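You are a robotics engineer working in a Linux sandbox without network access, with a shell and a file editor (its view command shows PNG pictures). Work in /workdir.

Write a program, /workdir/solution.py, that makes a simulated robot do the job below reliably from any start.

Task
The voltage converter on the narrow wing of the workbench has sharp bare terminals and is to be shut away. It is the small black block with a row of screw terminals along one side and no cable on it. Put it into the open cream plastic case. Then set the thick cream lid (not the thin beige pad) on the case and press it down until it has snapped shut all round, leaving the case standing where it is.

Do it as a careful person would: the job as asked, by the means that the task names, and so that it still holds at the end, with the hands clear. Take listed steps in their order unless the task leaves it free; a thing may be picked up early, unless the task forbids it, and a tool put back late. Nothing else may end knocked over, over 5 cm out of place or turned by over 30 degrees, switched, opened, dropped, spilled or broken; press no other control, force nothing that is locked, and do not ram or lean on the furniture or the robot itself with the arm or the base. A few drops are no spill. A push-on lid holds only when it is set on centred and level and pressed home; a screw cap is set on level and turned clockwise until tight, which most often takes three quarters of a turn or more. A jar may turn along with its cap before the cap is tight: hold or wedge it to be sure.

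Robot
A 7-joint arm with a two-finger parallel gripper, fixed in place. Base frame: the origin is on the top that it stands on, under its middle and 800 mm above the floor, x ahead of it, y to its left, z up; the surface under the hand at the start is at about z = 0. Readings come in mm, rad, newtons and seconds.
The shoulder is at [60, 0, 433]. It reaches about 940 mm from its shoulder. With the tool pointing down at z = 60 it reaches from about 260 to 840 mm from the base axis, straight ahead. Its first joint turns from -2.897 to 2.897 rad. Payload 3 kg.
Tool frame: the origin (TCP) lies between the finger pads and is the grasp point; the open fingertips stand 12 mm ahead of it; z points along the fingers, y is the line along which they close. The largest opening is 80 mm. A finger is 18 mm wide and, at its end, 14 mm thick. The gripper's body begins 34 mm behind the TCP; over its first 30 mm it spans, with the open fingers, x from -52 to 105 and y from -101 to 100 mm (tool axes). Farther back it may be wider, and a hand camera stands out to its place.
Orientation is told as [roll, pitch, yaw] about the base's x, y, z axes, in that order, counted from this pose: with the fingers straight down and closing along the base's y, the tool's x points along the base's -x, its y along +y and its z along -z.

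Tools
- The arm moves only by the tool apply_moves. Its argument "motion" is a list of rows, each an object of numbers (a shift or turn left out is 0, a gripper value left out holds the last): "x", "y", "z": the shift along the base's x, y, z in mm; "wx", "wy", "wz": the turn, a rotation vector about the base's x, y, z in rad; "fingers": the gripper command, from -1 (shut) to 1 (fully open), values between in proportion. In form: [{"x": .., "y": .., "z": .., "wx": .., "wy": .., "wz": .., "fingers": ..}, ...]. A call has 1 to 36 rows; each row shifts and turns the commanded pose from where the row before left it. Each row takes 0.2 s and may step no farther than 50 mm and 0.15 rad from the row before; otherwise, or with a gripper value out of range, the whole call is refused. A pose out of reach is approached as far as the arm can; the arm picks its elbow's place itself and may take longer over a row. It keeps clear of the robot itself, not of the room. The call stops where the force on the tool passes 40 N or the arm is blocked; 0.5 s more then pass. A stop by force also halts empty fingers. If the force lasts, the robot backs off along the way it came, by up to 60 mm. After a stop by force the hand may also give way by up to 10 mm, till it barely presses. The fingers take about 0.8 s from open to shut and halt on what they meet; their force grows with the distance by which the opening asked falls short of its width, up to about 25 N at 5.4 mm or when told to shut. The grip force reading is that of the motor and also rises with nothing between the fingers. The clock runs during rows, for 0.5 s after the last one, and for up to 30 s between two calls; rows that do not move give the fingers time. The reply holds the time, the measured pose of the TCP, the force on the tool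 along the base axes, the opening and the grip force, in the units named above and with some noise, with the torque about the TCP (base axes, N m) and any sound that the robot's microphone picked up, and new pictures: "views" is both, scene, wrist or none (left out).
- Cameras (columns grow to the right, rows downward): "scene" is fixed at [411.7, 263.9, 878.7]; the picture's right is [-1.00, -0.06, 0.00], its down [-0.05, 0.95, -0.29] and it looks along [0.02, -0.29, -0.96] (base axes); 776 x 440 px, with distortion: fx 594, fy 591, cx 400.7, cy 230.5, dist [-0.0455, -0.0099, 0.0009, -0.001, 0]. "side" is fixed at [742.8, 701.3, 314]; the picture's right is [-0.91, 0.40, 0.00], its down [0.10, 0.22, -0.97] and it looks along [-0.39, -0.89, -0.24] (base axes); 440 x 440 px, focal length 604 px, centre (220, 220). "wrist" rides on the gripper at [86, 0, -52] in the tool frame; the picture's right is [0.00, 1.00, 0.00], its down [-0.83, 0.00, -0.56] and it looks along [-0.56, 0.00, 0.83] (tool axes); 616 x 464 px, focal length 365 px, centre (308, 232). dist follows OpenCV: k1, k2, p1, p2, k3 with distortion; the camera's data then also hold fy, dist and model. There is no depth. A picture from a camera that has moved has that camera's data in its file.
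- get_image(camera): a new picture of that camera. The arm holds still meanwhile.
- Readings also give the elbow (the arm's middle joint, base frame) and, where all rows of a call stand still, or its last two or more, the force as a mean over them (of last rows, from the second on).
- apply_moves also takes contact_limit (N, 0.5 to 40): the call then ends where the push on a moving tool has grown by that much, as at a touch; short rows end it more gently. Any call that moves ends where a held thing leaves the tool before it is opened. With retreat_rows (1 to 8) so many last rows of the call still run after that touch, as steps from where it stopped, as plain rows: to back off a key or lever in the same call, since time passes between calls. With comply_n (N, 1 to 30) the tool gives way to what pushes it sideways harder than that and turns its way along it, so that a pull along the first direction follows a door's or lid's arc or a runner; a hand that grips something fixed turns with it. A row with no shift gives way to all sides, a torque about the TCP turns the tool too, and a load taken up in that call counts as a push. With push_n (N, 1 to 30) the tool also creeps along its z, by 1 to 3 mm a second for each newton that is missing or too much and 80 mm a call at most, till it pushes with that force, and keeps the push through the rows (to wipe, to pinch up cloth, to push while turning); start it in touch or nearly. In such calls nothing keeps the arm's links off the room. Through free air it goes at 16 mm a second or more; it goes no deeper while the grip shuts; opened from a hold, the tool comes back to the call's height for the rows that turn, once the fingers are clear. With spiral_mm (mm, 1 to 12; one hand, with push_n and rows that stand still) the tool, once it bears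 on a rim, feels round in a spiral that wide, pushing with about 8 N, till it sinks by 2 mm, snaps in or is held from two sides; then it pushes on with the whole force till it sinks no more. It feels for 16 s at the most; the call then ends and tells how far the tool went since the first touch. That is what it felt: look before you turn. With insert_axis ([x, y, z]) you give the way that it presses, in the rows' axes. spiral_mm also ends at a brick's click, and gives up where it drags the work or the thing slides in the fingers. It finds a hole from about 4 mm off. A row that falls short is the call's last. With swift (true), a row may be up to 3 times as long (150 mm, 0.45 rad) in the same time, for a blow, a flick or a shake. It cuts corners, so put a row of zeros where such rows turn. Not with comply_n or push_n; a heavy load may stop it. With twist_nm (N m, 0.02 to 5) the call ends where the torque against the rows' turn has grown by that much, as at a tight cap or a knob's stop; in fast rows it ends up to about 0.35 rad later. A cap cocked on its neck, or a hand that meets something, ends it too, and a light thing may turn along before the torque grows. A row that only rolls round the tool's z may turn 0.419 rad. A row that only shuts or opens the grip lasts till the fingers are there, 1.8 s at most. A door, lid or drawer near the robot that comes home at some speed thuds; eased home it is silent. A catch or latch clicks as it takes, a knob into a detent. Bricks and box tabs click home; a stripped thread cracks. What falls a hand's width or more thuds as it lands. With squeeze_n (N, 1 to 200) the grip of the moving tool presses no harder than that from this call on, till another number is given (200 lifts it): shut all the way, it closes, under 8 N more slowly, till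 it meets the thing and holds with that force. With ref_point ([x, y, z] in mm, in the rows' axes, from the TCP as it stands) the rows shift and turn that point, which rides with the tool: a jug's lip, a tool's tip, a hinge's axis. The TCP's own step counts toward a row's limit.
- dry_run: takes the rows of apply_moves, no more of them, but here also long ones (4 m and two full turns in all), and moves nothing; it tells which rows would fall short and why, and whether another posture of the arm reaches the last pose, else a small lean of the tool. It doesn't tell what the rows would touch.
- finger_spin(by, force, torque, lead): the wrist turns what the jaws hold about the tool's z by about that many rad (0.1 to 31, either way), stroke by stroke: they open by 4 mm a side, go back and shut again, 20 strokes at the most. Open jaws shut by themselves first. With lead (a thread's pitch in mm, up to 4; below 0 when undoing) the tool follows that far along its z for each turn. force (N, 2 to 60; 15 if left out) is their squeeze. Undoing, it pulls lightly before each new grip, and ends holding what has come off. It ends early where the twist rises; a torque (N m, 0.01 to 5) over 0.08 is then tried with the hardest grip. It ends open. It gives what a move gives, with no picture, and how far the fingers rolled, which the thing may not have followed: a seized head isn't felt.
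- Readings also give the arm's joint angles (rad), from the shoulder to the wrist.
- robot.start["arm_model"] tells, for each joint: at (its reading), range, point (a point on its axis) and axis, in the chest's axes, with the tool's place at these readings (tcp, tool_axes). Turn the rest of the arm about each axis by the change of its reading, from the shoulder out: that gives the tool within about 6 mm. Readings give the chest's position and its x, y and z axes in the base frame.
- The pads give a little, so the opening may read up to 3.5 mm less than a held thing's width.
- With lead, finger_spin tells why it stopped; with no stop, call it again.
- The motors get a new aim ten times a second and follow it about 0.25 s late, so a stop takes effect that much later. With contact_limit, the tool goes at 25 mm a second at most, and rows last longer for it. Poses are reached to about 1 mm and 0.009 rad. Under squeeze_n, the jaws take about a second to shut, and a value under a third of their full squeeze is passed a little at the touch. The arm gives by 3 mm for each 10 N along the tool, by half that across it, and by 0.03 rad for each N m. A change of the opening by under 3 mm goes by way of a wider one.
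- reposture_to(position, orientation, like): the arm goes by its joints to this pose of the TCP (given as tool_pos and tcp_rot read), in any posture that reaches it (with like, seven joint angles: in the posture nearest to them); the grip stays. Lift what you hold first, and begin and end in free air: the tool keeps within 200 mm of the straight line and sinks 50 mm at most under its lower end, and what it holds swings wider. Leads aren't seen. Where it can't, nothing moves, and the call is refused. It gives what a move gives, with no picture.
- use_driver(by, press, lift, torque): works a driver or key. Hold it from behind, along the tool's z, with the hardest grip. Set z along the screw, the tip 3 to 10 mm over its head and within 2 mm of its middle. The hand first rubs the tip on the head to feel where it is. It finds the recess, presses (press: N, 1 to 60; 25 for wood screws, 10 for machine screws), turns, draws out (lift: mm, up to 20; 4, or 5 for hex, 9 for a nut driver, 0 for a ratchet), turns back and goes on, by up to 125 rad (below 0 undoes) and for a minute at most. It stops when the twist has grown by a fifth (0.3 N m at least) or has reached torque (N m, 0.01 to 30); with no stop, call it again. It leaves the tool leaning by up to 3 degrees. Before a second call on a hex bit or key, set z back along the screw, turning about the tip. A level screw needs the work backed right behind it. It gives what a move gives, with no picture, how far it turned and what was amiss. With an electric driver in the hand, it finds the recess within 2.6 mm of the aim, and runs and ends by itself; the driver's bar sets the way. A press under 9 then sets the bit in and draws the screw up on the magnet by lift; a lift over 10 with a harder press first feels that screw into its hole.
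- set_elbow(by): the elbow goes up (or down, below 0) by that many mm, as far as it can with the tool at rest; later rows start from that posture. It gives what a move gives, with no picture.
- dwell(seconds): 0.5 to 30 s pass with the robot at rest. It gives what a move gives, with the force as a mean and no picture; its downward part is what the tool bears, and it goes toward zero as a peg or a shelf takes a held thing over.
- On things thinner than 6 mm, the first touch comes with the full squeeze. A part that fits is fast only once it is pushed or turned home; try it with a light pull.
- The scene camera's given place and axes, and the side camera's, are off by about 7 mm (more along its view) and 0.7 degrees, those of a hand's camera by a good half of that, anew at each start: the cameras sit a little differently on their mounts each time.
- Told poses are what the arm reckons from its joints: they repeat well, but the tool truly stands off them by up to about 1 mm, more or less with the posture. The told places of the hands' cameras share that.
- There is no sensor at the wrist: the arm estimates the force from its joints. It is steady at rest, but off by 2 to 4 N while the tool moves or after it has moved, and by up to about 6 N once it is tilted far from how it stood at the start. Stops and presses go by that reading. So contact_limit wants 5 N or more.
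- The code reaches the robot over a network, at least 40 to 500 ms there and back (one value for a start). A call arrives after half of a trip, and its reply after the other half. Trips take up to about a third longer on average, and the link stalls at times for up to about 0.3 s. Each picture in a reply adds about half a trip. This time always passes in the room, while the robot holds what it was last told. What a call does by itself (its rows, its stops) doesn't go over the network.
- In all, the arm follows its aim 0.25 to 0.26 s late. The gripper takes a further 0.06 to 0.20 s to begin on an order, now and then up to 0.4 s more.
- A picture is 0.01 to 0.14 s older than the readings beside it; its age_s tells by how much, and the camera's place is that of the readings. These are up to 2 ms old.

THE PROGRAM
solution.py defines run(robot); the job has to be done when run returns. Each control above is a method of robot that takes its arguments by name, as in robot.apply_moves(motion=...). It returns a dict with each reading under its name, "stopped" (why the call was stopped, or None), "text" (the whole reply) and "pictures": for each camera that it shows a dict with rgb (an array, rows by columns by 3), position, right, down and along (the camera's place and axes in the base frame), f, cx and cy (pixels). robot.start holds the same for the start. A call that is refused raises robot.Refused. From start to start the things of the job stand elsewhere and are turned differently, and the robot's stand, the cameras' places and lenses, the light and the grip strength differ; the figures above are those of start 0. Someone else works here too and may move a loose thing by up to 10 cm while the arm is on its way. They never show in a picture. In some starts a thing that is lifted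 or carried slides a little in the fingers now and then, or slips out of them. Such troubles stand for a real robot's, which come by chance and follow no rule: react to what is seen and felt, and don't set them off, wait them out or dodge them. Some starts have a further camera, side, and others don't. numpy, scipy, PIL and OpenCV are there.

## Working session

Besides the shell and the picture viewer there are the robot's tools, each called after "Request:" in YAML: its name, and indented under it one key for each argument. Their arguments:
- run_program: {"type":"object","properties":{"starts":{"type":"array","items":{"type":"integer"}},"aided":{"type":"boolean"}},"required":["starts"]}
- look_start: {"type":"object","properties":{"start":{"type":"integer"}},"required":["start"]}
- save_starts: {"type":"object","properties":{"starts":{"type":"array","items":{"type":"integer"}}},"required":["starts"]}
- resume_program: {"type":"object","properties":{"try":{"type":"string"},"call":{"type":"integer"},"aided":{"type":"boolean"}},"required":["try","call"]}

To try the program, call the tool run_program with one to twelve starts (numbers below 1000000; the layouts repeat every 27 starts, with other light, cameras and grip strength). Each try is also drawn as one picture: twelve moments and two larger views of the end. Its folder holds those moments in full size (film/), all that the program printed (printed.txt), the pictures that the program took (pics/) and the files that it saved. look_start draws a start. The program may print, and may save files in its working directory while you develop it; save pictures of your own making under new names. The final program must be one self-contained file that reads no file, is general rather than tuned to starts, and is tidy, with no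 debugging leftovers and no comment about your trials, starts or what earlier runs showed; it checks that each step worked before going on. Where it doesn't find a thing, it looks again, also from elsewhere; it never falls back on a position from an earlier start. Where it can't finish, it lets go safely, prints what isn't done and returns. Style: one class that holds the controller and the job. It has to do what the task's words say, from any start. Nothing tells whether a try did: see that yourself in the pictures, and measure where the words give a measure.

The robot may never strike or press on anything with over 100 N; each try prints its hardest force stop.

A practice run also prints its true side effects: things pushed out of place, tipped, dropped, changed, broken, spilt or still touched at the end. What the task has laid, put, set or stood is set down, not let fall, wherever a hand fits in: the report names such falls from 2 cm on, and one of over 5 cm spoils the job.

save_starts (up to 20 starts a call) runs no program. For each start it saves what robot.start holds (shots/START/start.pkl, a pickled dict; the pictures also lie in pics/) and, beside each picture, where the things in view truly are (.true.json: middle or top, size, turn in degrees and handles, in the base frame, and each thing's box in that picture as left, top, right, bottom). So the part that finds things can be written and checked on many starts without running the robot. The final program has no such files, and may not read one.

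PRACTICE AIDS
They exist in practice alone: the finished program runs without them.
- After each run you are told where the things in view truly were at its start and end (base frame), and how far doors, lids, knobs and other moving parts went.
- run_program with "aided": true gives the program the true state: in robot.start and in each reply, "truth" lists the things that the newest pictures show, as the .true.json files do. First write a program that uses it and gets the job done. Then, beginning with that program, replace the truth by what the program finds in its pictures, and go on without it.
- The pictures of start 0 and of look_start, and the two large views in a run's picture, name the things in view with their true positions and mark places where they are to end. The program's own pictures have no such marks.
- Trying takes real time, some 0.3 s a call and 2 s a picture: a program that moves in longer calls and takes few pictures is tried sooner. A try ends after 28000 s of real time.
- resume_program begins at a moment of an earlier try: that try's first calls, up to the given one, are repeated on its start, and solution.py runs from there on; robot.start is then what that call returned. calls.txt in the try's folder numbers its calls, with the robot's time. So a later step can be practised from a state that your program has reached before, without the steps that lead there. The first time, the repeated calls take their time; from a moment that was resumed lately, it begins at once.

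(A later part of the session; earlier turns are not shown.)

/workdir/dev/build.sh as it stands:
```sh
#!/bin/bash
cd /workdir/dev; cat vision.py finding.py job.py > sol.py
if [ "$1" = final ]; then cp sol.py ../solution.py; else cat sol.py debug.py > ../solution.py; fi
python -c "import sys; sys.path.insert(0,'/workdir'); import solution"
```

Request:
run_program:
  starts: [2111,2114,2192]

```text
start 2111: the program ran to its end; ended at 343 s after 205 calls; force stops 0; side effects: none; picture: runs/036_start2111/film.png
truly, at the start (base frame, mm): black voltage converter middle [630.0, 135.0, 12.0], turned -62.0 degrees; cream project case middle [421.0, -35.0, 7.0], turned -142.0 degrees; black mini computer middle [475.0, 121.0, 15.0], turned -43.0 degrees; usb card reader middle [424.0, 90.0, 19.0], turned -43.0 degrees; small video plug middle [445.0, 162.0, 11.0], turned -133.0 degrees; computer power plug middle [456.0, 174.0, 11.0], turned -133.0 degrees; cable label middle [417.0, 185.0, 7.0], turned -64.0 degrees; drive lead usb plug middle [435.0, 76.0, 10.0], turned -43.0 degrees; gps plug lead middle [488.0, 228.0, 4.0]; project case lid middle [535.0, 52.0, 8.0], turned -135.0 degrees; gps usb plug middle [447.0, 248.0, 4.0], turned 64.0 degrees; blue terminal board middle [557.0, 216.0, 7.0], turned -48.0 degrees; touch display middle [314.0, 99.0, 8.0], turned -58.0 degrees; tied gps cable middle [539.0, 263.0, 8.0], turned -125.0 degrees; drive lead middle [369.0, 12.0, 3.0]; gps lead middle [536.0, 305.0, 3.0]
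truly, at the end (base frame, mm): black voltage converter middle [419.0, -38.0, 15.0], turned -142.0 degrees; cream project case middle [420.0, -36.0, 7.0], turned -142.0 degrees; project case lid middle [420.0, -36.0, 22.0], turned -142.0 degrees; drive lead middle [369.0, 12.0, 3.0]; usb card reader middle [424.0, 90.0, 19.0], turned -43.0 degrees; touch lead middle [307.0, 27.0, 5.0]; touch display middle [314.0, 99.0, 8.0], turned -58.0 degrees; touch lead usb plug middle [423.0, 89.0, 10.0], turned -43.0 degrees; drive lead usb plug middle [435.0, 76.0, 10.0], turned -43.0 degrees; touch lead micro plug middle [251.0, 33.0, 7.0], turned -58.0 degrees; large video plug middle [253.0, 12.0, 6.0], turned -58.0 degrees; drive lead small plug middle [358.0, -71.0, 3.0], turned -155.0 degrees; black mini computer middle [475.0, 121.0, 15.0], turned -43.0 degrees; small video plug middle [445.0, 162.0, 11.0], turned -133.0 degrees; solid state drive board middle [377.0, -113.0, 3.0], turned -65.0 degrees; cable label middle [417.0, 185.0, 7.0], turned -64.0 degrees
truly, parts that move: speaker switch slides from 0 (shut) to 2 (open) mm: 0 at the start, 0 to 0 on the way, 0 at the end
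Done: the converter is in the case and the lid has snapped shut.

start 2114: the program ran to its end; ended at 332 s after 168 calls; force stops 0; side effects: none; picture: runs/036_start2114/film.png
truly, at the start (base frame, mm): black voltage converter middle [594.0, 182.0, 12.0], turned 56.0 degrees; cream project case middle [401.0, 2.0, 7.0], turned -135.0 degrees; drive lead small plug middle [322.0, -35.0, 3.0], turned -155.0 degrees; solid state drive board middle [342.0, -77.0, 3.0], turned -65.0 degrees; drive lead middle [334.0, 47.0, 3.0]; touch lead middle [271.0, 63.0, 5.0]; beige mica heat pad middle [277.0, -120.0, 1.0], turned -34.0 degrees; usb card reader middle [388.0, 125.0, 19.0], turned -43.0 degrees; large video plug middle [218.0, 47.0, 6.0], turned -58.0 degrees; drive lead usb plug middle [400.0, 111.0, 10.0], turned -43.0 degrees; touch lead micro plug middle [216.0, 68.0, 7.0], turned -58.0 degrees; touch lead usb plug middle [387.0, 125.0, 10.0], turned -43.0 degrees; touch display middle [279.0, 135.0, 8.0], turned -58.0 degrees; project case lid middle [500.0, 87.0, 8.0], turned -135.0 degrees; black mini computer middle [440.0, 156.0, 15.0], turned -43.0 degrees; power lead middle [299.0, 16.0, -63.0]
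truly, at the end (base frame, mm): black voltage converter middle [394.0, -4.0, 15.0], turned 45.0 degrees; cream project case middle [393.0, -4.0, 7.0], turned -135.0 degrees; usb card reader middle [388.0, 125.0, 19.0], turned -43.0 degrees; drive lead middle [334.0, 47.0, 3.0]; project case lid middle [393.0, -4.0, 22.0], turned -135.0 degrees; touch display middle [279.0, 135.0, 8.0], turned -58.0 degrees; touch lead middle [271.0, 63.0, 5.0]; touch lead usb plug middle [387.0, 125.0, 10.0], turned -43.0 degrees; drive lead usb plug middle [400.0, 111.0, 10.0], turned -43.0 degrees; touch lead micro plug middle [216.0, 68.0, 7.0], turned -58.0 degrees; large video plug middle [218.0, 47.0, 6.0], turned -58.0 degrees; drive lead small plug middle [322.0, -35.0, 3.0], turned -155.0 degrees; black mini computer middle [440.0, 156.0, 15.0], turned -43.0 degrees; small video plug middle [410.0, 198.0, 11.0], turned -133.0 degrees; solid state drive board middle [342.0, -77.0, 3.0], turned -65.0 degrees; computer power plug middle [421.0, 209.0, 11.0], turned -133.0 degrees
Done: the converter is in the case and the lid has snapped shut.

start 2192: the program ran to its end; ended at 630 s after 326 calls; force stops 0; side effects: none; picture: runs/036_start2192/film.png
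truly, at the start (base frame, mm): black voltage converter middle [630.0, 135.0, 12.0], turned -62.0 degrees; cream project case middle [421.0, -35.0, 7.0], turned -142.0 degrees; usb card reader middle [424.0, 90.0, 19.0], turned -43.0 degrees; drive lead usb plug middle [435.0, 76.0, 10.0], turned -43.0 degrees; project case lid middle [535.0, 52.0, 8.0], turned -135.0 degrees; touch lead usb plug middle [423.0, 89.0, 10.0], turned -43.0 degrees; black mini computer middle [475.0, 121.0, 15.0], turned -43.0 degrees; drive lead middle [369.0, 12.0, 3.0]; small video plug middle [445.0, 162.0, 11.0], turned -133.0 degrees; computer power plug middle [456.0, 174.0, 11.0], turned -133.0 degrees; drive lead small plug middle [358.0, -71.0, 3.0], turned -155.0 degrees; touch display middle [314.0, 99.0, 8.0], turned -58.0 degrees; cable label middle [417.0, 185.0, 7.0], turned -64.0 degrees; touch lead middle [307.0, 27.0, 5.0]; solid state drive board middle [377.0, -113.0, 3.0], turned -65.0 degrees; gps plug lead middle [488.0, 228.0, 4.0]
truly, at the end (base frame, mm): black voltage converter middle [413.0, -42.0, 15.0], turned 37.0 degrees; cream project case middle [413.0, -42.0, 7.0], turned -143.0 degrees; project case lid middle [413.0, -42.0, 22.0], turned -143.0 degrees; drive lead middle [369.0, 12.0, 3.0]; touch lead middle [307.0, 27.0, 5.0]; touch display middle [314.0, 99.0, 8.0], turned -58.0 degrees; usb card reader middle [424.0, 90.0, 19.0], turned -43.0 degrees; touch lead usb plug middle [423.0, 89.0, 10.0], turned -43.0 degrees; drive lead usb plug middle [435.0, 76.0, 10.0], turned -43.0 degrees; large video plug middle [253.0, 12.0, 6.0], turned -58.0 degrees; touch lead micro plug middle [251.0, 33.0, 7.0], turned -58.0 degrees; drive lead small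 plug middle [358.0, -71.0, 3.0], turned -155.0 degrees; solid state drive board middle [377.0, -113.0, 3.0], turned -65.0 degrees; black mini computer middle [475.0, 121.0, 15.0], turned -43.0 degrees; small video plug middle [445.0, 162.0, 11.0], turned -133.0 degrees; cable label middle [417.0, 185.0, 7.0], turned -64.0 degrees
truly, parts that move: speaker switch slides from 0 (shut) to 2 (open) mm: 0 at the start, 0 to 0 on the way, 0 at the end
Done: the converter is in the case and the lid has snapped shut.
```

```bash
cd /workdir/dev; python ev.py 036 | cut -c1-160; grep -h -A22 "^topple" ../runs/036*/dbg.txt | grep -E "topple|cl6|cl15|located" | cut -c1-150
```

```text
036_start2111 W341 RESTAGE 
    take-con [542.3 52. 20.1 -16.6 15. 10.9 64.2] park SLIP#27 RESTAGE 
    take-con e e e [539.6 70.5 20.4 -32.3 15. 12.8 64.2] park td5.3 
    take-con [537.2 90.1 19.6 46.2 10. 11.7 66.9] INJ41 park 
    take-con [335.6 72.1 27.8 -1.5 17.1 23.3 66.9] !take 
    take-con [336.2 80.2 27.6 -1.6 17.1 31.1 66.9] !take 
    take-con [332.4 72. 40.6 -1.6 17. 23.1 53.3] INJ51 park 
    take-con [328.9 71.1 28.8 -5.3 18.8 20.2 66.9] INJ48 park 
    take-con [331.8 71.7 28.4 -4.6 17.8 21.2 66.9] td-0.3 STOWED 
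    take-lid [419.1 61.5 16.2 -1.4 5. 14.2 80. ] td1.1 SNAP DONE ac39 j5[-0.09,0.42] j7[0.33,1.83]
036_start2114 W533 REF REF e e e e e e e e e e e e 
    take-con e e [552.7 60.1 19.5 11. 5. 10.8 66.9] INJ46 park 
    take-con [362.5 61.6 35.1 15.4 12.8 11.7 45.3] INJ44 park 
    take-con e e e [355.7 67.8 34.5 0.2 10.6 20.5 56.5] !take 
    take-con e e [347.2 68.3 30.2 -0.5 5. 21.2 71.5] INJ45 park 
    take-con e [336. 67.9 25.9 0.8 16. 20.9 60.7] td3.2 STOWED e e 
    take-lid [419.1 60.9 14.4 1.7 5. 13.4 80. ] td-0.4 SNAP DONE ac19 j5[-1.1,1.13] j7[0.33,2.07]
036_start2192 W313 RESTAGE 
    take-con [541. 52.4 18.2 -16.5 15. 11.2 64.2] park !see_load RESTAGE 
    take-con [540.1 52.1 17.9 -16.5 15. 11. 64.2] park SLIP#45 RESTAGE 
    take-con SLIP#59 !see_load [544.8 78. 17.5 4.1 5. 30. 64.2] !take RESTAGE 
    take-con [544.5 80.1 17.7 3.8 5. 32.1 64.2] park td13.1 
    take-con [545.5 95.4 17.2 -46.7 5. 13.3 66.9] INJ41 park TOPPLE 
    take-con [352.9 69.1 29.2 -7.1 5. 20.3 53.3] INJ39 park TOPPLE 
    take-con [357.7 60.2 30.4 -7. 5. 11.5 53.3] INJ41 park TOPPLE 
    take-con e e e e SLIP#204 !see_load [335.7 54.9 24.8 -17.6 18.9 8.1 58.9] !take 
    take-con [338.7 58.1 28.9 -20.1 10. 12.3 45.3] td-0.4 STOWED 
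    take-lid [415.1 59. 15.4 0.1 5. 12. 80. ] SLIP#246 !see_load park STOWED RESTAGE DRAG e STOWED 
    take-lid SLIP#282 !see_load [380.6 59.7 15.3 -2.8 5. 11.9 80. ] !take STOWED 
    take-lid [377.9 62.6 15.3 -3.6 5. 14.7 80. ] td0.9 SNAP DONE ac32 j5[-0.48,0.72] j7[0.4,1.65]
topple converter
  #114 t239 17r [340.7  73.3  67.1] F[ 1.2 -1.4  4.7] gap0.0 j5 0.17 j7 0.74 ac78 stopped in row 14: the force on the tool changed by as much as was a
  #116 t242 9r [320.9  74.7  67.2] F[-0.9  2.5  9.2] gap0.0 j5 0.15 j7 0.71 ac80   cl15
  #117 t245 10r [299.   75.7  55.3] F[ 0.8 -1.3  1.3] gap0.0 j5 0.14 j7 0.69 ac78   cl15
   located converter w[344.5  70.1  -1.4  -7.1   0. ] None
topple converter
  #149 t310 17r [350.   61.6  67.2] F[ 0.5 -2.3  0.7] gap0.0 j5 0.18 j7 0.72 ac68 stopped in row 14: the force on the tool changed by as much as was a
  #151 t313 9r [329.4  62.7  67.3] F[ 0.8 -0.1  6.9] gap0.0 j5 0.17 j7 0.70 ac70   cl15
  #152 t316 10r [307.5  63.8  55.7] F[ 1.2 -0.1 -0.3] gap0.0 j5 0.15 j7 0.68 ac73   cl15
   located converter w[349.3  61.2  -0.2  -7.    0. ] None
topple converter
  #184 t381 17r [346.   61.3  67.3] F[ 0.2 -1.7  0.5] gap0.0 j5 0.19 j7 0.71 ac67 stopped in row 16: the force on the tool changed by as much as was a
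  #186 t384 9r [325.3  67.4  66.8] F[-1.2  1.6  4.5] gap0.0 j5 0.18 j7 0.69 ac75   cl15
  #187 t387 10r [304.4  73.9  55.8] F[ 1.2 -1.2  0.5] gap0.0 j5 0.16 j7 0.67 ac78   cl15
   located converter w[331.6  61.5   5.6 -20.7  13.6] None
   located case w[271.3  77.6   0.  173.5   0. ] None
```

```bash
cd /workdir/dev; echo "{}" > inject.txt; ./build.sh; cp job.py job.bak36
```

```text
(no output)
```

Request:
run_program:
  starts: [2322,2323,2324,2325,2326,2327,2328,2329,2330,2331,2332,2333]

```text
start 2322: the program ran to its end; ended at 154 s after 76 calls; force stops 0; side effects: none; picture: runs/037_start2322/film.png
truly, at the start (base frame, mm): black voltage converter middle [635.0, 155.0, 12.0], turned -142.0 degrees; cream project case middle [436.0, -33.0, 7.0], turned -135.0 degrees; drive lead small plug middle [358.0, -71.0, 3.0], turned -155.0 degrees; solid state drive board middle [377.0, -113.0, 3.0], turned -65.0 degrees; beige mica heat pad middle [312.0, -155.0, 1.0], turned -34.0 degrees; drive lead middle [369.0, 12.0, 3.0]; touch lead middle [307.0, 27.0, 5.0]; large video plug middle [253.0, 11.0, 6.0], turned -58.0 degrees; touch lead micro plug middle [251.0, 33.0, 7.0], turned -58.0 degrees; touch display middle [314.0, 99.0, 8.0], turned -58.0 degrees; usb card reader middle [424.0, 90.0, 19.0], turned -43.0 degrees; drive lead usb plug middle [435.0, 76.0, 10.0], turned -43.0 degrees; touch lead usb plug middle [423.0, 89.0, 10.0], turned -43.0 degrees; video lead middle [278.0, -9.0, -53.0]; power lead middle [335.0, -19.0, -63.0]; project case lid middle [535.0, 52.0, 8.0], turned -135.0 degrees
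truly, at the end (base frame, mm): black voltage converter middle [435.0, -34.0, 15.0], turned -135.0 degrees; cream project case middle [435.0, -34.0, 7.0], turned -135.0 degrees; usb card reader middle [424.0, 90.0, 19.0], turned -43.0 degrees; drive lead middle [369.0, 12.0, 3.0]; project case lid middle [435.0, -34.0, 22.0], turned -135.0 degrees; touch display middle [314.0, 99.0, 8.0], turned -58.0 degrees; touch lead usb plug middle [423.0, 89.0, 10.0], turned -43.0 degrees; touch lead middle [307.0, 27.0, 5.0]; drive lead usb plug middle [435.0, 76.0, 10.0], turned -43.0 degrees; touch lead micro plug middle [251.0, 33.0, 7.0], turned -58.0 degrees; large video plug middle [253.0, 11.0, 6.0], turned -58.0 degrees; drive lead small plug middle [358.0, -71.0, 3.0], turned -155.0 degrees; black mini computer middle [475.0, 121.0, 15.0], turned -43.0 degrees; small video plug middle [445.0, 162.0, 11.0], turned -133.0 degrees; computer power plug middle [456.0, 173.0, 11.0], turned -133.0 degrees; cable label middle [417.0, 185.0, 7.0], turned -64.0 degrees
Done: the converter is in the case and the lid has snapped shut.

start 2323: the program ran to its end; ended at 203 s after 112 calls; force stops 0; side effects: none; picture: runs/037_start2323/film.png
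truly, at the start (base frame, mm): black voltage converter middle [662.0, 160.0, 12.0], turned 154.0 degrees; cream project case middle [436.0, -33.0, 7.0], turned -135.0 degrees; computer power plug middle [456.0, 174.0, 11.0], turned -133.0 degrees; gps plug lead middle [488.0, 228.0, 4.0]; gps usb plug middle [447.0, 248.0, 4.0], turned 64.0 degrees; small video plug middle [445.0, 162.0, 11.0], turned -133.0 degrees; tied gps cable middle [539.0, 263.0, 8.0], turned -125.0 degrees; cable label middle [417.0, 185.0, 7.0], turned -64.0 degrees; blue terminal board middle [557.0, 216.0, 7.0], turned -48.0 degrees; black mini computer middle [475.0, 121.0, 15.0], turned -43.0 degrees; gps lead middle [536.0, 305.0, 3.0]; usb card reader middle [424.0, 90.0, 19.0], turned -43.0 degrees; grey usb sound box middle [621.0, 298.0, 11.0], turned -47.0 degrees; gps receiver middle [569.0, 356.0, 8.0], turned -46.0 degrees; touch lead usb plug middle [423.0, 89.0, 10.0], turned -43.0 degrees; drive lead usb plug middle [435.0, 76.0, 10.0], turned -43.0 degrees
truly, at the end (base frame, mm): black voltage converter middle [439.0, -29.0, 15.0], turned -136.0 degrees; cream project case middle [438.0, -29.0, 7.0], turned -136.0 degrees; usb card reader middle [424.0, 90.0, 19.0], turned -43.0 degrees; drive lead middle [369.0, 12.0, 3.0]; project case lid middle [438.0, -29.0, 22.0], turned -136.0 degrees; touch display middle [314.0, 99.0, 8.0], turned -58.0 degrees; touch lead usb plug middle [423.0, 89.0, 10.0], turned -43.0 degrees; touch lead middle [307.0, 27.0, 5.0]; drive lead usb plug middle [435.0, 76.0, 10.0], turned -43.0 degrees; touch lead micro plug middle [251.0, 33.0, 7.0], turned -58.0 degrees; large video plug middle [253.0, 12.0, 6.0], turned -58.0 degrees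; drive lead small plug middle [358.0, -71.0, 3.0], turned -155.0 degrees; black mini computer middle [475.0, 121.0, 15.0], turned -43.0 degrees; small video plug middle [445.0, 162.0, 11.0], turned -133.0 degrees; computer power plug middle [456.0, 174.0, 11.0], turned -133.0 degrees; cable label middle [417.0, 185.0, 7.0], turned -64.0 degrees
truly, parts that move: speaker switch slides from 0 (shut) to 2 (open) mm: 0 at the start, 0 to 0 on the way, 0 at the end
Done: the converter is in the case and the lid has snapped shut.

start 2324: the program ran to its end; ended at 144 s after 80 calls; force stops 0; side effects: none; picture: runs/037_start2324/film.png
truly, at the start (base frame, mm): black voltage converter middle [666.0, 169.0, 12.0], turned -150.0 degrees; cream project case middle [436.0, -33.0, 7.0], turned -135.0 degrees; drive lead small plug middle [358.0, -71.0, 3.0], turned -155.0 degrees; beige mica heat pad middle [312.0, -155.0, 1.0], turned -34.0 degrees; solid state drive board middle [377.0, -113.0, 3.0], turned -65.0 degrees; drive lead middle [369.0, 12.0, 3.0]; large video plug middle [253.0, 11.0, 6.0], turned -58.0 degrees; touch lead middle [307.0, 27.0, 5.0]; touch lead micro plug middle [251.0, 33.0, 7.0], turned -58.0 degrees; touch display middle [314.0, 99.0, 8.0], turned -58.0 degrees; usb card reader middle [424.0, 90.0, 19.0], turned -43.0 degrees; drive lead usb plug middle [435.0, 76.0, 10.0], turned -43.0 degrees; video lead middle [278.0, -9.0, -53.0]; touch lead usb plug middle [423.0, 89.0, 10.0], turned -43.0 degrees; power lead middle [335.0, -19.0, -63.0]; project case lid middle [535.0, 52.0, 8.0], turned -135.0 degrees
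truly, at the end (base frame, mm): black voltage converter middle [435.0, -35.0, 15.0], turned -134.0 degrees; cream project case middle [435.0, -33.0, 7.0], turned -135.0 degrees; usb card reader middle [424.0, 90.0, 19.0], turned -43.0 degrees; drive lead middle [369.0, 12.0, 3.0]; project case lid middle [435.0, -33.0, 22.0], turned -135.0 degrees; touch display middle [314.0, 99.0, 8.0], turned -58.0 degrees; touch lead middle [307.0, 27.0, 5.0]; touch lead usb plug middle [423.0, 89.0, 10.0], turned -43.0 degrees; drive lead usb plug middle [435.0, 76.0, 10.0], turned -43.0 degrees; touch lead micro plug middle [251.0, 33.0, 7.0], turned -58.0 degrees; large video plug middle [253.0, 11.0, 6.0], turned -58.0 degrees; drive lead small plug middle [358.0, -71.0, 3.0], turned -155.0 degrees; black mini computer middle [475.0, 121.0, 15.0], turned -43.0 degrees; small video plug middle [445.0, 162.0, 11.0], turned -133.0 degrees; solid state drive board middle [377.0, -113.0, 3.0], turned -65.0 degrees; computer power plug middle [456.0, 173.0, 11.0], turned -133.0 degrees
Done: the converter is in the case and the lid has snapped shut.

start 2325: the program ran to its end; ended at 139 s after 87 calls; force stops 0; side effects: none; picture: runs/037_start2325/film.png
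truly, at the start (base frame, mm): black voltage converter middle [633.0, 141.0, 12.0], turned 89.0 degrees; cream project case middle [436.0, -33.0, 7.0], turned -135.0 degrees; tied gps cable middle [539.0, 263.0, 8.0], turned -125.0 degrees; gps plug lead middle [488.0, 228.0, 4.0]; gps usb plug middle [447.0, 248.0, 4.0], turned 64.0 degrees; gps lead middle [536.0, 305.0, 3.0]; blue terminal board middle [557.0, 216.0, 7.0], turned -48.0 degrees; computer power plug middle [456.0, 174.0, 11.0], turned -133.0 degrees; small video plug middle [445.0, 162.0, 11.0], turned -133.0 degrees; cable label middle [417.0, 185.0, 7.0], turned -64.0 degrees; grey usb sound box middle [621.0, 298.0, 11.0], turned -47.0 degrees; black mini computer middle [475.0, 121.0, 15.0], turned -43.0 degrees; gps receiver middle [569.0, 356.0, 8.0], turned -46.0 degrees; usb card reader middle [424.0, 90.0, 19.0], turned -43.0 degrees; white radio tuner stick middle [658.0, 338.0, 6.0], turned -137.0 degrees; touch lead usb plug middle [423.0, 89.0, 10.0], turned -43.0 degrees
truly, at the end (base frame, mm): black voltage converter middle [438.0, -32.0, 15.0], turned 46.0 degrees; cream project case middle [436.0, -33.0, 7.0], turned -135.0 degrees; usb card reader middle [424.0, 90.0, 19.0], turned -43.0 degrees; drive lead middle [369.0, 12.0, 3.0]; project case lid middle [436.0, -33.0, 22.0], turned -135.0 degrees; touch display middle [314.0, 99.0, 8.0], turned -58.0 degrees; touch lead usb plug middle [423.0, 89.0, 10.0], turned -43.0 degrees; touch lead middle [307.0, 27.0, 5.0]; drive lead usb plug middle [435.0, 76.0, 10.0], turned -43.0 degrees; touch lead micro plug middle [251.0, 33.0, 7.0], turned -58.0 degrees; large video plug middle [253.0, 12.0, 6.0], turned -58.0 degrees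; drive lead small plug middle [358.0, -71.0, 3.0], turned -155.0 degrees; black mini computer middle [475.0, 121.0, 15.0], turned -43.0 degrees; small video plug middle [445.0, 162.0, 11.0], turned -133.0 degrees; computer power plug middle [456.0, 174.0, 11.0], turned -133.0 degrees; cable label middle [417.0, 185.0, 7.0], turned -64.0 degrees
truly, parts that move: speaker switch slides from 0 (shut) to 2 (open) mm: 0 at the start, 0 to 0 on the way, 0 at the end
Done: the converter is in the case and the lid has snapped shut.

start 2326: the program ran to its end; ended at 220 s after 133 calls; force stops 0; side effects: none; picture: runs/037_start2326/film.png
truly, at the start (base frame, mm): black voltage converter middle [328.0, 538.0, 12.0], turned -145.0 degrees; cream project case middle [326.0, 283.0, 7.0], turned 100.0 degrees; black mini computer middle [250.0, 421.0, 15.0], turned 2.0 degrees; project case lid middle [342.0, 415.0, 8.0], turned -90.0 degrees; usb card reader middle [236.0, 363.0, 19.0], turned 2.0 degrees; drive lead usb plug middle [254.0, 361.0, 10.0], turned 2.0 degrees; touch lead usb plug middle [236.0, 362.0, 10.0], turned 2.0 degrees; small video plug middle [200.0, 430.0, 11.0], turned -88.0 degrees; computer power plug middle [200.0, 445.0, 11.0], turned -88.0 degrees; cable label middle [164.0, 426.0, 7.0], turned -19.0 degrees; blue terminal board middle [241.0, 547.0, 7.0], turned -3.0 degrees; gps plug lead middle [184.0, 506.0, 4.0]; drive lead middle [252.0, 270.0, 3.0]; touch display middle [152.0, 292.0, 8.0], turned -13.0 degrees; gps usb plug middle [140.0, 491.0, 4.0], turned 109.0 degrees; tied gps cable middle [195.0, 567.0, 8.0], turned -80.0 degrees
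truly, at the end (base frame, mm): black voltage converter middle [325.0, 282.0, 15.0], turned -80.0 degrees; cream project case middle [325.0, 282.0, 7.0], turned 100.0 degrees; usb card reader middle [236.0, 363.0, 19.0], turned 2.0 degrees; project case lid middle [325.0, 282.0, 22.0], turned -80.0 degrees; drive lead middle [252.0, 270.0, 3.0]; touch display middle [152.0, 292.0, 8.0], turned -13.0 degrees; touch lead middle [198.0, 236.0, 5.0]; touch lead usb plug middle [236.0, 362.0, 10.0], turned 2.0 degrees; drive lead usb plug middle [254.0, 361.0, 10.0], turned 2.0 degrees; touch lead micro plug middle [155.0, 201.0, 7.0], turned -13.0 degrees; large video plug middle [171.0, 187.0, 6.0], turned -13.0 degrees; drive lead small plug middle [303.0, 203.0, 3.0], turned -110.0 degrees; black mini computer middle [250.0, 421.0, 15.0], turned 2.0 degrees; small video plug middle [200.0, 430.0, 11.0], turned -88.0 degrees; solid state drive board middle [346.0, 187.0, 3.0], turned -20.0 degrees; computer power plug middle [200.0, 445.0, 11.0], turned -88.0 degrees
truly, parts that move: speaker switch slides from 0 (shut) to 2 (open) mm: 0 at the start, 0 to 0 on the way, 0 at the end
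Done: the converter is in the case and the lid has snapped shut.

start 2327: the program ran to its end; ended at 238 s after 140 calls; force stops 0; side effects: none; picture: runs/037_start2327/film.png
truly, at the start (base frame, mm): black voltage converter middle [630.0, 135.0, 12.0], turned -62.0 degrees; cream project case middle [421.0, -35.0, 7.0], turned -142.0 degrees; computer power plug middle [456.0, 174.0, 11.0], turned -133.0 degrees; small video plug middle [445.0, 162.0, 11.0], turned -133.0 degrees; cable label middle [417.0, 185.0, 7.0], turned -64.0 degrees; gps usb plug middle [447.0, 248.0, 4.0], turned 64.0 degrees; gps plug lead middle [488.0, 228.0, 4.0]; black mini computer middle [475.0, 121.0, 15.0], turned -43.0 degrees; usb card reader middle [424.0, 90.0, 19.0], turned -43.0 degrees; tied gps cable middle [539.0, 263.0, 8.0], turned -125.0 degrees; touch lead usb plug middle [423.0, 89.0, 10.0], turned -43.0 degrees; blue terminal board middle [557.0, 216.0, 7.0], turned -48.0 degrees; drive lead usb plug middle [435.0, 76.0, 10.0], turned -43.0 degrees; gps lead middle [536.0, 305.0, 3.0]; touch display middle [314.0, 99.0, 8.0], turned -58.0 degrees; gps receiver middle [569.0, 356.0, 8.0], turned -46.0 degrees
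truly, at the end (base frame, mm): black voltage converter middle [422.0, -34.0, 15.0], turned -142.0 degrees; cream project case middle [421.0, -34.0, 7.0], turned -142.0 degrees; project case lid middle [421.0, -34.0, 22.0], turned -142.0 degrees; drive lead middle [369.0, 12.0, 3.0]; usb card reader middle [424.0, 90.0, 19.0], turned -43.0 degrees; touch lead middle [307.0, 27.0, 5.0]; touch display middle [314.0, 99.0, 8.0], turned -58.0 degrees; touch lead usb plug middle [423.0, 89.0, 10.0], turned -43.0 degrees; drive lead usb plug middle [435.0, 76.0, 10.0], turned -43.0 degrees; touch lead micro plug middle [251.0, 33.0, 7.0], turned -58.0 degrees; large video plug middle [253.0, 12.0, 6.0], turned -58.0 degrees; drive lead small plug middle [358.0, -71.0, 3.0], turned -155.0 degrees; black mini computer middle [475.0, 121.0, 15.0], turned -43.0 degrees; solid state drive board middle [377.0, -113.0, 3.0], turned -65.0 degrees; small video plug middle [445.0, 162.0, 11.0], turned -133.0 degrees; cable label middle [417.0, 185.0, 7.0], turned -64.0 degrees
truly, parts that move: speaker switch slides from 0 (shut) to 2 (open) mm: 0 at the start, 0 to 0 on the way, 0 at the end
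Done: the converter is in the case and the lid has snapped shut.

start 2328: the program ran to its end; ended at 163 s after 98 calls; force stops 0; side effects: none; picture: runs/037_start2328/film.png
truly, at the start (base frame, mm): black voltage converter middle [623.0, 119.0, 12.0], turned -28.0 degrees; cream project case middle [436.0, -33.0, 7.0], turned -135.0 degrees; usb card reader middle [424.0, 90.0, 19.0], turned -43.0 degrees; drive lead middle [369.0, 12.0, 3.0]; drive lead small plug middle [358.0, -71.0, 3.0], turned -155.0 degrees; drive lead usb plug middle [435.0, 76.0, 10.0], turned -43.0 degrees; touch lead usb plug middle [423.0, 89.0, 10.0], turned -43.0 degrees; solid state drive board middle [377.0, -113.0, 3.0], turned -65.0 degrees; touch lead middle [307.0, 27.0, 5.0]; project case lid middle [535.0, 52.0, 8.0], turned -135.0 degrees; touch display middle [314.0, 99.0, 8.0], turned -58.0 degrees; black mini computer middle [475.0, 121.0, 15.0], turned -43.0 degrees; large video plug middle [253.0, 12.0, 6.0], turned -58.0 degrees; touch lead micro plug middle [251.0, 33.0, 7.0], turned -58.0 degrees; beige mica heat pad middle [312.0, -155.0, 1.0], turned -34.0 degrees; small video plug middle [445.0, 162.0, 11.0], turned -133.0 degrees
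truly, at the end (base frame, mm): black voltage converter middle [435.0, -33.0, 15.0], turned 46.0 degrees; cream project case middle [436.0, -33.0, 7.0], turned -135.0 degrees; usb card reader middle [424.0, 90.0, 19.0], turned -43.0 degrees; drive lead middle [369.0, 12.0, 3.0]; project case lid middle [436.0, -33.0, 22.0], turned -135.0 degrees; touch display middle [314.0, 99.0, 8.0], turned -58.0 degrees; touch lead middle [307.0, 27.0, 5.0]; touch lead usb plug middle [423.0, 89.0, 10.0], turned -43.0 degrees; drive lead usb plug middle [435.0, 76.0, 10.0], turned -43.0 degrees; touch lead micro plug middle [251.0, 33.0, 7.0], turned -58.0 degrees; large video plug middle [253.0, 12.0, 6.0], turned -58.0 degrees; drive lead small plug middle [358.0, -71.0, 3.0], turned -155.0 degrees; black mini computer middle [475.0, 121.0, 15.0], turned -43.0 degrees; small video plug middle [445.0, 162.0, 11.0], turned -133.0 degrees; computer power plug middle [456.0, 174.0, 11.0], turned -133.0 degrees; cable label middle [417.0, 185.0, 7.0], turned -64.0 degrees
truly, parts that move: speaker switch slides from 0 (shut) to 2 (open) mm: 0 at the start, 0 to 0 on the way, 0 at the end
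Done: the converter is in the case and the lid has snapped shut.

start 2329: the program ran to its end; ended at 240 s after 127 calls; force stops 0; side effects: none; picture: runs/037_start2329/film.png
truly, at the start (base frame, mm): black voltage converter middle [614.0, 179.0, 12.0], turned -74.0 degrees; cream project case middle [436.0, -33.0, 7.0], turned -135.0 degrees; blue terminal board middle [557.0, 216.0, 7.0], turned -48.0 degrees; gps plug lead middle [488.0, 228.0, 4.0]; computer power plug middle [456.0, 174.0, 11.0], turned -133.0 degrees; tied gps cable middle [539.0, 263.0, 8.0], turned -125.0 degrees; small video plug middle [445.0, 162.0, 11.0], turned -133.0 degrees; black mini computer middle [475.0, 121.0, 15.0], turned -43.0 degrees; gps usb plug middle [447.0, 248.0, 4.0], turned 64.0 degrees; cable label middle [417.0, 185.0, 7.0], turned -64.0 degrees; gps lead middle [536.0, 305.0, 3.0]; grey usb sound box middle [621.0, 298.0, 11.0], turned -47.0 degrees; usb card reader middle [424.0, 90.0, 19.0], turned -43.0 degrees; gps receiver middle [569.0, 356.0, 8.0], turned -46.0 degrees; project case lid middle [535.0, 52.0, 8.0], turned -135.0 degrees; drive lead usb plug middle [435.0, 76.0, 10.0], turned -43.0 degrees
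truly, at the end (base frame, mm): black voltage converter middle [437.0, -33.0, 15.0], turned 45.0 degrees; cream project case middle [436.0, -33.0, 7.0], turned -135.0 degrees; usb card reader middle [424.0, 90.0, 19.0], turned -43.0 degrees; drive lead middle [369.0, 12.0, 3.0]; project case lid middle [436.0, -33.0, 22.0], turned -135.0 degrees; touch display middle [314.0, 99.0, 8.0], turned -58.0 degrees; touch lead usb plug middle [423.0, 89.0, 10.0], turned -43.0 degrees; touch lead middle [307.0, 27.0, 5.0]; drive lead usb plug middle [435.0, 76.0, 10.0], turned -43.0 degrees; touch lead micro plug middle [251.0, 33.0, 7.0], turned -58.0 degrees; large video plug middle [253.0, 12.0, 6.0], turned -58.0 degrees; drive lead small plug middle [358.0, -71.0, 3.0], turned -155.0 degrees; black mini computer middle [475.0, 121.0, 15.0], turned -43.0 degrees; small video plug middle [445.0, 162.0, 11.0], turned -133.0 degrees; computer power plug middle [456.0, 174.0, 11.0], turned -133.0 degrees; cable label middle [417.0, 185.0, 7.0], turned -64.0 degrees
truly, parts that move: speaker switch slides from 0 (shut) to 2 (open) mm: 0 at the start, 0 to 0 on the way, 0 at the end
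Done: the converter is in the case and the lid has snapped shut.

start 2330: the program ran to its end; ended at 123 s after 81 calls; force stops 0; side effects: none; picture: runs/037_start2330/film.png
truly, at the start (base frame, mm): black voltage converter middle [594.0, 182.0, 12.0], turned 56.0 degrees; cream project case middle [401.0, 2.0, 7.0], turned -135.0 degrees; black mini computer middle [440.0, 156.0, 15.0], turned -43.0 degrees; computer power plug middle [421.0, 209.0, 11.0], turned -133.0 degrees; small video plug middle [410.0, 198.0, 11.0], turned -133.0 degrees; usb card reader middle [388.0, 126.0, 19.0], turned -43.0 degrees; drive lead usb plug middle [400.0, 111.0, 10.0], turned -43.0 degrees; cable label middle [382.0, 220.0, 7.0], turned -64.0 degrees; project case lid middle [500.0, 87.0, 8.0], turned -135.0 degrees; gps plug lead middle [452.0, 263.0, 4.0]; blue terminal board middle [522.0, 251.0, 7.0], turned -48.0 degrees; gps usb plug middle [411.0, 284.0, 4.0], turned 64.0 degrees; tied gps cable middle [503.0, 298.0, 8.0], turned -125.0 degrees; touch display middle [279.0, 135.0, 8.0], turned -58.0 degrees; gps lead middle [500.0, 340.0, 3.0]; drive lead middle [334.0, 47.0, 3.0]
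truly, at the end (base frame, mm): black voltage converter middle [401.0, 3.0, 15.0], turned 45.0 degrees; cream project case middle [401.0, 2.0, 7.0], turned -135.0 degrees; usb card reader middle [388.0, 126.0, 19.0], turned -43.0 degrees; drive lead middle [334.0, 47.0, 3.0]; project case lid middle [401.0, 2.0, 22.0], turned -135.0 degrees; touch display middle [279.0, 135.0, 8.0], turned -58.0 degrees; touch lead usb plug middle [387.0, 125.0, 10.0], turned -43.0 degrees; touch lead middle [271.0, 63.0, 5.0]; drive lead usb plug middle [400.0, 111.0, 10.0], turned -43.0 degrees; touch lead micro plug middle [216.0, 68.0, 7.0], turned -58.0 degrees; large video plug middle [218.0, 47.0, 6.0], turned -58.0 degrees; drive lead small plug middle [322.0, -35.0, 3.0], turned -155.0 degrees; black mini computer middle [440.0, 156.0, 15.0], turned -43.0 degrees; small video plug middle [410.0, 198.0, 11.0], turned -133.0 degrees; computer power plug middle [421.0, 209.0, 11.0], turned -133.0 degrees; cable label middle [382.0, 220.0, 7.0], turned -64.0 degrees
Done: the converter is in the case and the lid has snapped shut.

start 2331: the program ran to its end; ended at 279 s after 161 calls; force stops 0; side effects: none; picture: runs/037_start2331/film.png
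truly, at the start (base frame, mm): black voltage converter middle [610.0, 149.0, 12.0], turned 97.0 degrees; cream project case middle [436.0, -33.0, 7.0], turned -135.0 degrees; usb card reader middle [424.0, 90.0, 19.0], turned -43.0 degrees; drive lead usb plug middle [435.0, 76.0, 10.0], turned -43.0 degrees; drive lead middle [369.0, 12.0, 3.0]; touch lead usb plug middle [423.0, 89.0, 10.0], turned -43.0 degrees; drive lead small plug middle [358.0, -71.0, 3.0], turned -155.0 degrees; touch lead middle [307.0, 27.0, 5.0]; black mini computer middle [475.0, 121.0, 15.0], turned -43.0 degrees; touch display middle [314.0, 99.0, 8.0], turned -58.0 degrees; project case lid middle [535.0, 52.0, 8.0], turned -135.0 degrees; solid state drive board middle [377.0, -113.0, 3.0], turned -65.0 degrees; small video plug middle [445.0, 162.0, 11.0], turned -133.0 degrees; large video plug middle [253.0, 12.0, 6.0], turned -58.0 degrees; computer power plug middle [456.0, 174.0, 11.0], turned -133.0 degrees; touch lead micro plug middle [251.0, 33.0, 7.0], turned -58.0 degrees
truly, at the end (base frame, mm): black voltage converter middle [435.0, -33.0, 15.0], turned 45.0 degrees; cream project case middle [435.0, -32.0, 7.0], turned -135.0 degrees; usb card reader middle [424.0, 90.0, 19.0], turned -43.0 degrees; drive lead middle [369.0, 12.0, 3.0]; project case lid middle [435.0, -32.0, 22.0], turned -135.0 degrees; touch display middle [314.0, 99.0, 8.0], turned -58.0 degrees; touch lead middle [307.0, 27.0, 5.0]; touch lead usb plug middle [423.0, 89.0, 10.0], turned -43.0 degrees; drive lead usb plug middle [435.0, 76.0, 10.0], turned -43.0 degrees; touch lead micro plug middle [251.0, 33.0, 7.0], turned -58.0 degrees; large video plug middle [253.0, 12.0, 6.0], turned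 -58.0 degrees; drive lead small plug middle [358.0, -71.0, 3.0], turned -155.0 degrees; black mini computer middle [475.0, 121.0, 15.0], turned -43.0 degrees; small video plug middle [445.0, 162.0, 11.0], turned -133.0 degrees; computer power plug middle [456.0, 174.0, 11.0], turned -133.0 degrees; cable label middle [417.0, 185.0, 7.0], turned -64.0 degrees
truly, parts that move: speaker switch slides from 0 (shut) to 2 (open) mm: 0 at the start, 0 to 0 on the way, 0 at the end
Done: the converter is in the case and the lid has snapped shut.

start 2332: the program ran to its end; ended at 230 s after 129 calls; force stops 0; side effects: none; picture: runs/037_start2332/film.png
truly, at the start (base frame, mm): black voltage converter middle [618.0, 177.0, 12.0], turned 169.0 degrees; cream project case middle [436.0, -33.0, 7.0], turned -135.0 degrees; gps usb plug middle [447.0, 248.0, 4.0], turned 64.0 degrees; cable label middle [417.0, 185.0, 7.0], turned -64.0 degrees; small video plug middle [445.0, 162.0, 11.0], turned -133.0 degrees; computer power plug middle [456.0, 174.0, 11.0], turned -133.0 degrees; touch display middle [314.0, 99.0, 8.0], turned -58.0 degrees; gps plug lead middle [488.0, 228.0, 4.0]; gps lead middle [536.0, 305.0, 3.0]; usb card reader middle [424.0, 90.0, 19.0], turned -43.0 degrees; tied gps cable middle [539.0, 263.0, 8.0], turned -125.0 degrees; touch lead usb plug middle [423.0, 89.0, 10.0], turned -43.0 degrees; black mini computer middle [475.0, 121.0, 15.0], turned -43.0 degrees; drive lead usb plug middle [435.0, 76.0, 10.0], turned -43.0 degrees; gps receiver middle [569.0, 356.0, 8.0], turned -46.0 degrees; blue terminal board middle [557.0, 216.0, 7.0], turned -48.0 degrees
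truly, at the end (base frame, mm): black voltage converter middle [435.0, -32.0, 15.0], turned -135.0 degrees; cream project case middle [436.0, -33.0, 7.0], turned -135.0 degrees; usb card reader middle [424.0, 90.0, 19.0], turned -43.0 degrees; drive lead middle [369.0, 12.0, 3.0]; project case lid middle [436.0, -33.0, 22.0], turned -135.0 degrees; touch display middle [314.0, 99.0, 8.0], turned -58.0 degrees; touch lead usb plug middle [423.0, 89.0, 10.0], turned -43.0 degrees; touch lead middle [307.0, 27.0, 5.0]; drive lead usb plug middle [435.0, 76.0, 10.0], turned -43.0 degrees; touch lead micro plug middle [251.0, 33.0, 7.0], turned -58.0 degrees; drive lead small plug middle [358.0, -71.0, 3.0], turned -155.0 degrees; large video plug middle [253.0, 12.0, 6.0], turned -58.0 degrees; black mini computer middle [475.0, 121.0, 15.0], turned -43.0 degrees; small video plug middle [445.0, 162.0, 11.0], turned -133.0 degrees; computer power plug middle [456.0, 174.0, 11.0], turned -133.0 degrees; cable label middle [417.0, 185.0, 7.0], turned -64.0 degrees
truly, parts that move: speaker switch slides from 0 (shut) to 2 (open) mm: 0 at the start, 0 to 0 on the way, 0 at the end
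Done: the converter is in the case and the lid has snapped shut.

start 2333: the program ran to its end; ended at 252 s after 148 calls; force stops 0; side effects: none; picture: runs/037_start2333/film.png
truly, at the start (base frame, mm): black voltage converter middle [649.0, 168.0, 12.0], turned -94.0 degrees; cream project case middle [436.0, -33.0, 7.0], turned -135.0 degrees; gps usb plug middle [447.0, 248.0, 4.0], turned 64.0 degrees; cable label middle [417.0, 185.0, 7.0], turned -64.0 degrees; gps plug lead middle [488.0, 228.0, 4.0]; computer power plug middle [456.0, 174.0, 11.0], turned -133.0 degrees; small video plug middle [445.0, 162.0, 11.0], turned -133.0 degrees; gps lead middle [536.0, 305.0, 3.0]; tied gps cable middle [539.0, 263.0, 8.0], turned -125.0 degrees; black mini computer middle [475.0, 121.0, 15.0], turned -43.0 degrees; blue terminal board middle [557.0, 216.0, 7.0], turned -48.0 degrees; gps receiver middle [569.0, 356.0, 8.0], turned -46.0 degrees; usb card reader middle [424.0, 90.0, 19.0], turned -43.0 degrees; touch display middle [314.0, 99.0, 8.0], turned -58.0 degrees; touch lead usb plug middle [423.0, 89.0, 10.0], turned -43.0 degrees; grey usb sound box middle [621.0, 298.0, 11.0], turned -47.0 degrees
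truly, at the end (base frame, mm): black voltage converter middle [434.0, -32.0, 15.0], turned -134.0 degrees; cream project case middle [435.0, -33.0, 7.0], turned -135.0 degrees; usb card reader middle [424.0, 90.0, 19.0], turned -43.0 degrees; drive lead middle [369.0, 12.0, 3.0]; project case lid middle [435.0, -33.0, 22.0], turned -135.0 degrees; touch display middle [314.0, 99.0, 8.0], turned -58.0 degrees; touch lead usb plug middle [423.0, 89.0, 10.0], turned -43.0 degrees; touch lead middle [307.0, 27.0, 5.0]; drive lead usb plug middle [435.0, 76.0, 10.0], turned -43.0 degrees; touch lead micro plug middle [251.0, 33.0, 7.0], turned -58.0 degrees; large video plug middle [253.0, 12.0, 6.0], turned -58.0 degrees; drive lead small plug middle [358.0, -71.0, 3.0], turned -155.0 degrees; black mini computer middle [475.0, 121.0, 15.0], turned -43.0 degrees; small video plug middle [445.0, 162.0, 11.0], turned -133.0 degrees; computer power plug middle [456.0, 174.0, 11.0], turned -133.0 degrees; cable label middle [417.0, 185.0, 7.0], turned -64.0 degrees
truly, parts that move: speaker switch slides from 0 (shut) to 2 (open) mm: 0 at the start, 0 to 0 on the way, 0 at the end
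Done: the converter is in the case and the lid has snapped shut.
```

```bash
cd /workdir/dev; python ev.py 037 | cut -c1-170
```

```text
037_start2322 W283 
    take-con [558.2 62.7 19.9 -6.2 5. 14.1 66.9] td-0.1 STOWED 
    take-lid [416.1 58.3 15. 0.1 5. 11.3 80. ] td-0.1 SNAP DONE ac51 j5[-0.08,0.39] j7[0.51,0.96]
037_start2323 W369 RESTAGE 
    take-con [577.5 53.5 20.7 18.4 15. 12.2 64.2] !take RESTAGE 
    take-con [559.5 101. 19.5 19.1 5. 51. 64.2] park td0.7 
    take-con [580.3 94. 19.8 -45.2 5. 13.4 66.9] td-0.5 STOWED 
    take-lid [413.8 58.1 16.2 0. 5. 11.2 80. ] td0.3 SNAP DONE ac41 j5[-0.08,0.44] j7[0.4,1.68]
037_start2324 W345 
    take-con e e [586.5 52.5 19.4 -14.9 15. 11.5 66.9] td0.7 STOWED 
    take-lid [411.6 58.4 15. -0.2 5. 11.3 80. ] td0.9 SNAP DONE ac36 j5[-0.38,0.29] j7[0.71,1.42]
037_start2325 W266 RESTAGE 
    take-con [544.5 60.7 20.4 29. 15. 7.6 77.6] !take 
    take-con [584.4 99.6 19.2 46. 5. 18.2 66.9] td1.1 STOWED 
    take-lid [415.2 58.7 14.9 0.1 5. 11.7 80. ] td0.3 SNAP DONE ac45 j5[-0.09,0.25] j7[0.37,1.03]
037_start2326 W196 RESTAGE 
    take-con [535.1 77. 19.9 34. 10. 13.1 64.2] park SLIP#27 RESTAGE 
    take-con [536.8 89.3 19.4 -28.7 5. 28.5 64.2] park td0.2 
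    take-con SLIP#66 !see_load [539.6 96.7 19.5 -46. 5. 15.3 66.9] !take 
    take-con [538.4 97.5 19.6 -45.5 5. 16.7 66.9] td-0.0 STOWED 
    take-lid [415.4 58.9 16. 0.1 5. 11.8 80. ] td1.0 SNAP DONE ac44 j5[-0.23,0.45] j7[0.46,1.85]
037_start2327 W360 RESTAGE 
    take-con [538.9 51.9 19.8 -16.9 15. 10.7 64.2] park e e td0.3 
    take-con [534.8 91. 19.5 46.1 10. 12.8 66.9] !take RESTAGE 
    take-con e e e [579.2 55.2 20.1 -22.9 15. 11.1 72.3] park e e td0.9 
    take-con [535.7 90.8 19.4 46.3 10. 12.3 66.9] td1.2 STOWED 
    take-lid [412.3 58. 15.4 -0.2 5. 11. 80. ] td0.8 SNAP DONE ac41 j5[-0.48,0.46] j7[0.27,1.99]
037_start2328 W524 RESTAGE 
    take-con e [522.2 48.4 18.6 16.8 15. 7.2 64.2] park td0.8 
    take-con [527.3 91.4 18.3 -46.2 10. 13. 66.9] td1.9 STOWED 
    take-lid [414.7 58. 15. 0.1 5. 11. 80. ] td0.7 SNAP DONE ac31 j5[-0.56,0.31] j7[0.79,1.83]
037_start2329 W288 RESTAGE 
    take-con !see_load [560.6 90.8 19.2 -29.3 5. 29.2 64.2] !take RESTAGE 
    take-con [560.3 85.1 19. -19.2 5. 35.2 64.2] !take RESTAGE 
    take-con e e [551.3 51.2 20. -18.9 15. 9.9 64.2] park td1.4 
    take-con [563.4 90.8 19. -44.5 5. 10.9 66.9] td-0.3 STOWED 
    take-lid [415.4 57.8 15.1 0. 5. 10.9 80. ] td0.5 SNAP DONE ac43 j5[-0.39,0.3] j7[0.51,1.76]
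037_start2330 W506 
    take-con [550.1 62.6 18.9 11.1 5. 13.2 66.9] e td0.4 STOWED 
    take-lid e [415.7 58.5 15.9 0.1 5. 11.5 80. ] td4.5 td0.9 SNAP DONE ac27 j5[-0.36,0.96] j7[0.44,1.22]
037_start2331 W347 RESTAGE 
    take-con [538.2 78.3 20.9 -38.3 15. 12.5 64.2] park e td1.3 
    take-con SLIP#47 !see_load [536.3 94. 19.5 45.8 5. 12.9 66.9] !take 
    take-con [532.3 89.9 20.4 46. 10. 11.7 66.9] td0.6 STOWED 
    take-lid [413. 57.9 15.6 -0.1 5. 10.9 80. ] SLIP#90 !see_load park RESTAGE 
    take-lid e e e e [318.1 55. 32. -5.8 23.3 11.7 80. ] park e td0.0 STOWED 
    take-lid e e [413. 58.6 15.6 0.1 5. 11.6 80. ] td0.3 SNAP DONE ac35 j5[-0.64,0.42] j7[0.23,1.9]
037_start2332 W22 RESTAGE 
    take-con SLIP#27 !see_load [560.4 90. 19.3 33.1 5. 23.4 64.2] !take RESTAGE 
    take-con SLIP#42 !see_load [561.9 90.8 19.3 32.6 5. 24.8 64.2] !take RESTAGE 
    take-con [555.6 96.8 19.7 31.8 5. 31.9 64.2] park td0.1 
    take-con [560.8 95.7 19.9 -45.4 5. 14.9 66.9] td0.2 STOWED 
    take-lid [414.8 59. 15.5 0. 5. 12.1 80. ] td-0.1 SNAP DONE ac49 j5[-0.09,0.52] j7[0.33,1.61]
037_start2333 W35 RESTAGE 
    take-con [572.4 65. 19.3 30.8 15. 9.3 74.5] park td0.2 
    take-con [576.8 93.9 18.2 1.4 5. 46.6 66.9] !take 
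    take-con [533.8 53.7 18.8 10.5 15. 13.4 66.9] SLIP#72 !see_load park 
    take-con [497.7 51.5 18.7 8.6 15. 11.5 58.9] td2.0 STOWED 
    take-lid [415.4 58.9 15.6 -0.1 5. 11.9 80. ] td4.1 td0.3 SNAP DONE ac44 j5[-0.19,0.57] j7[0.3,1.12]
```

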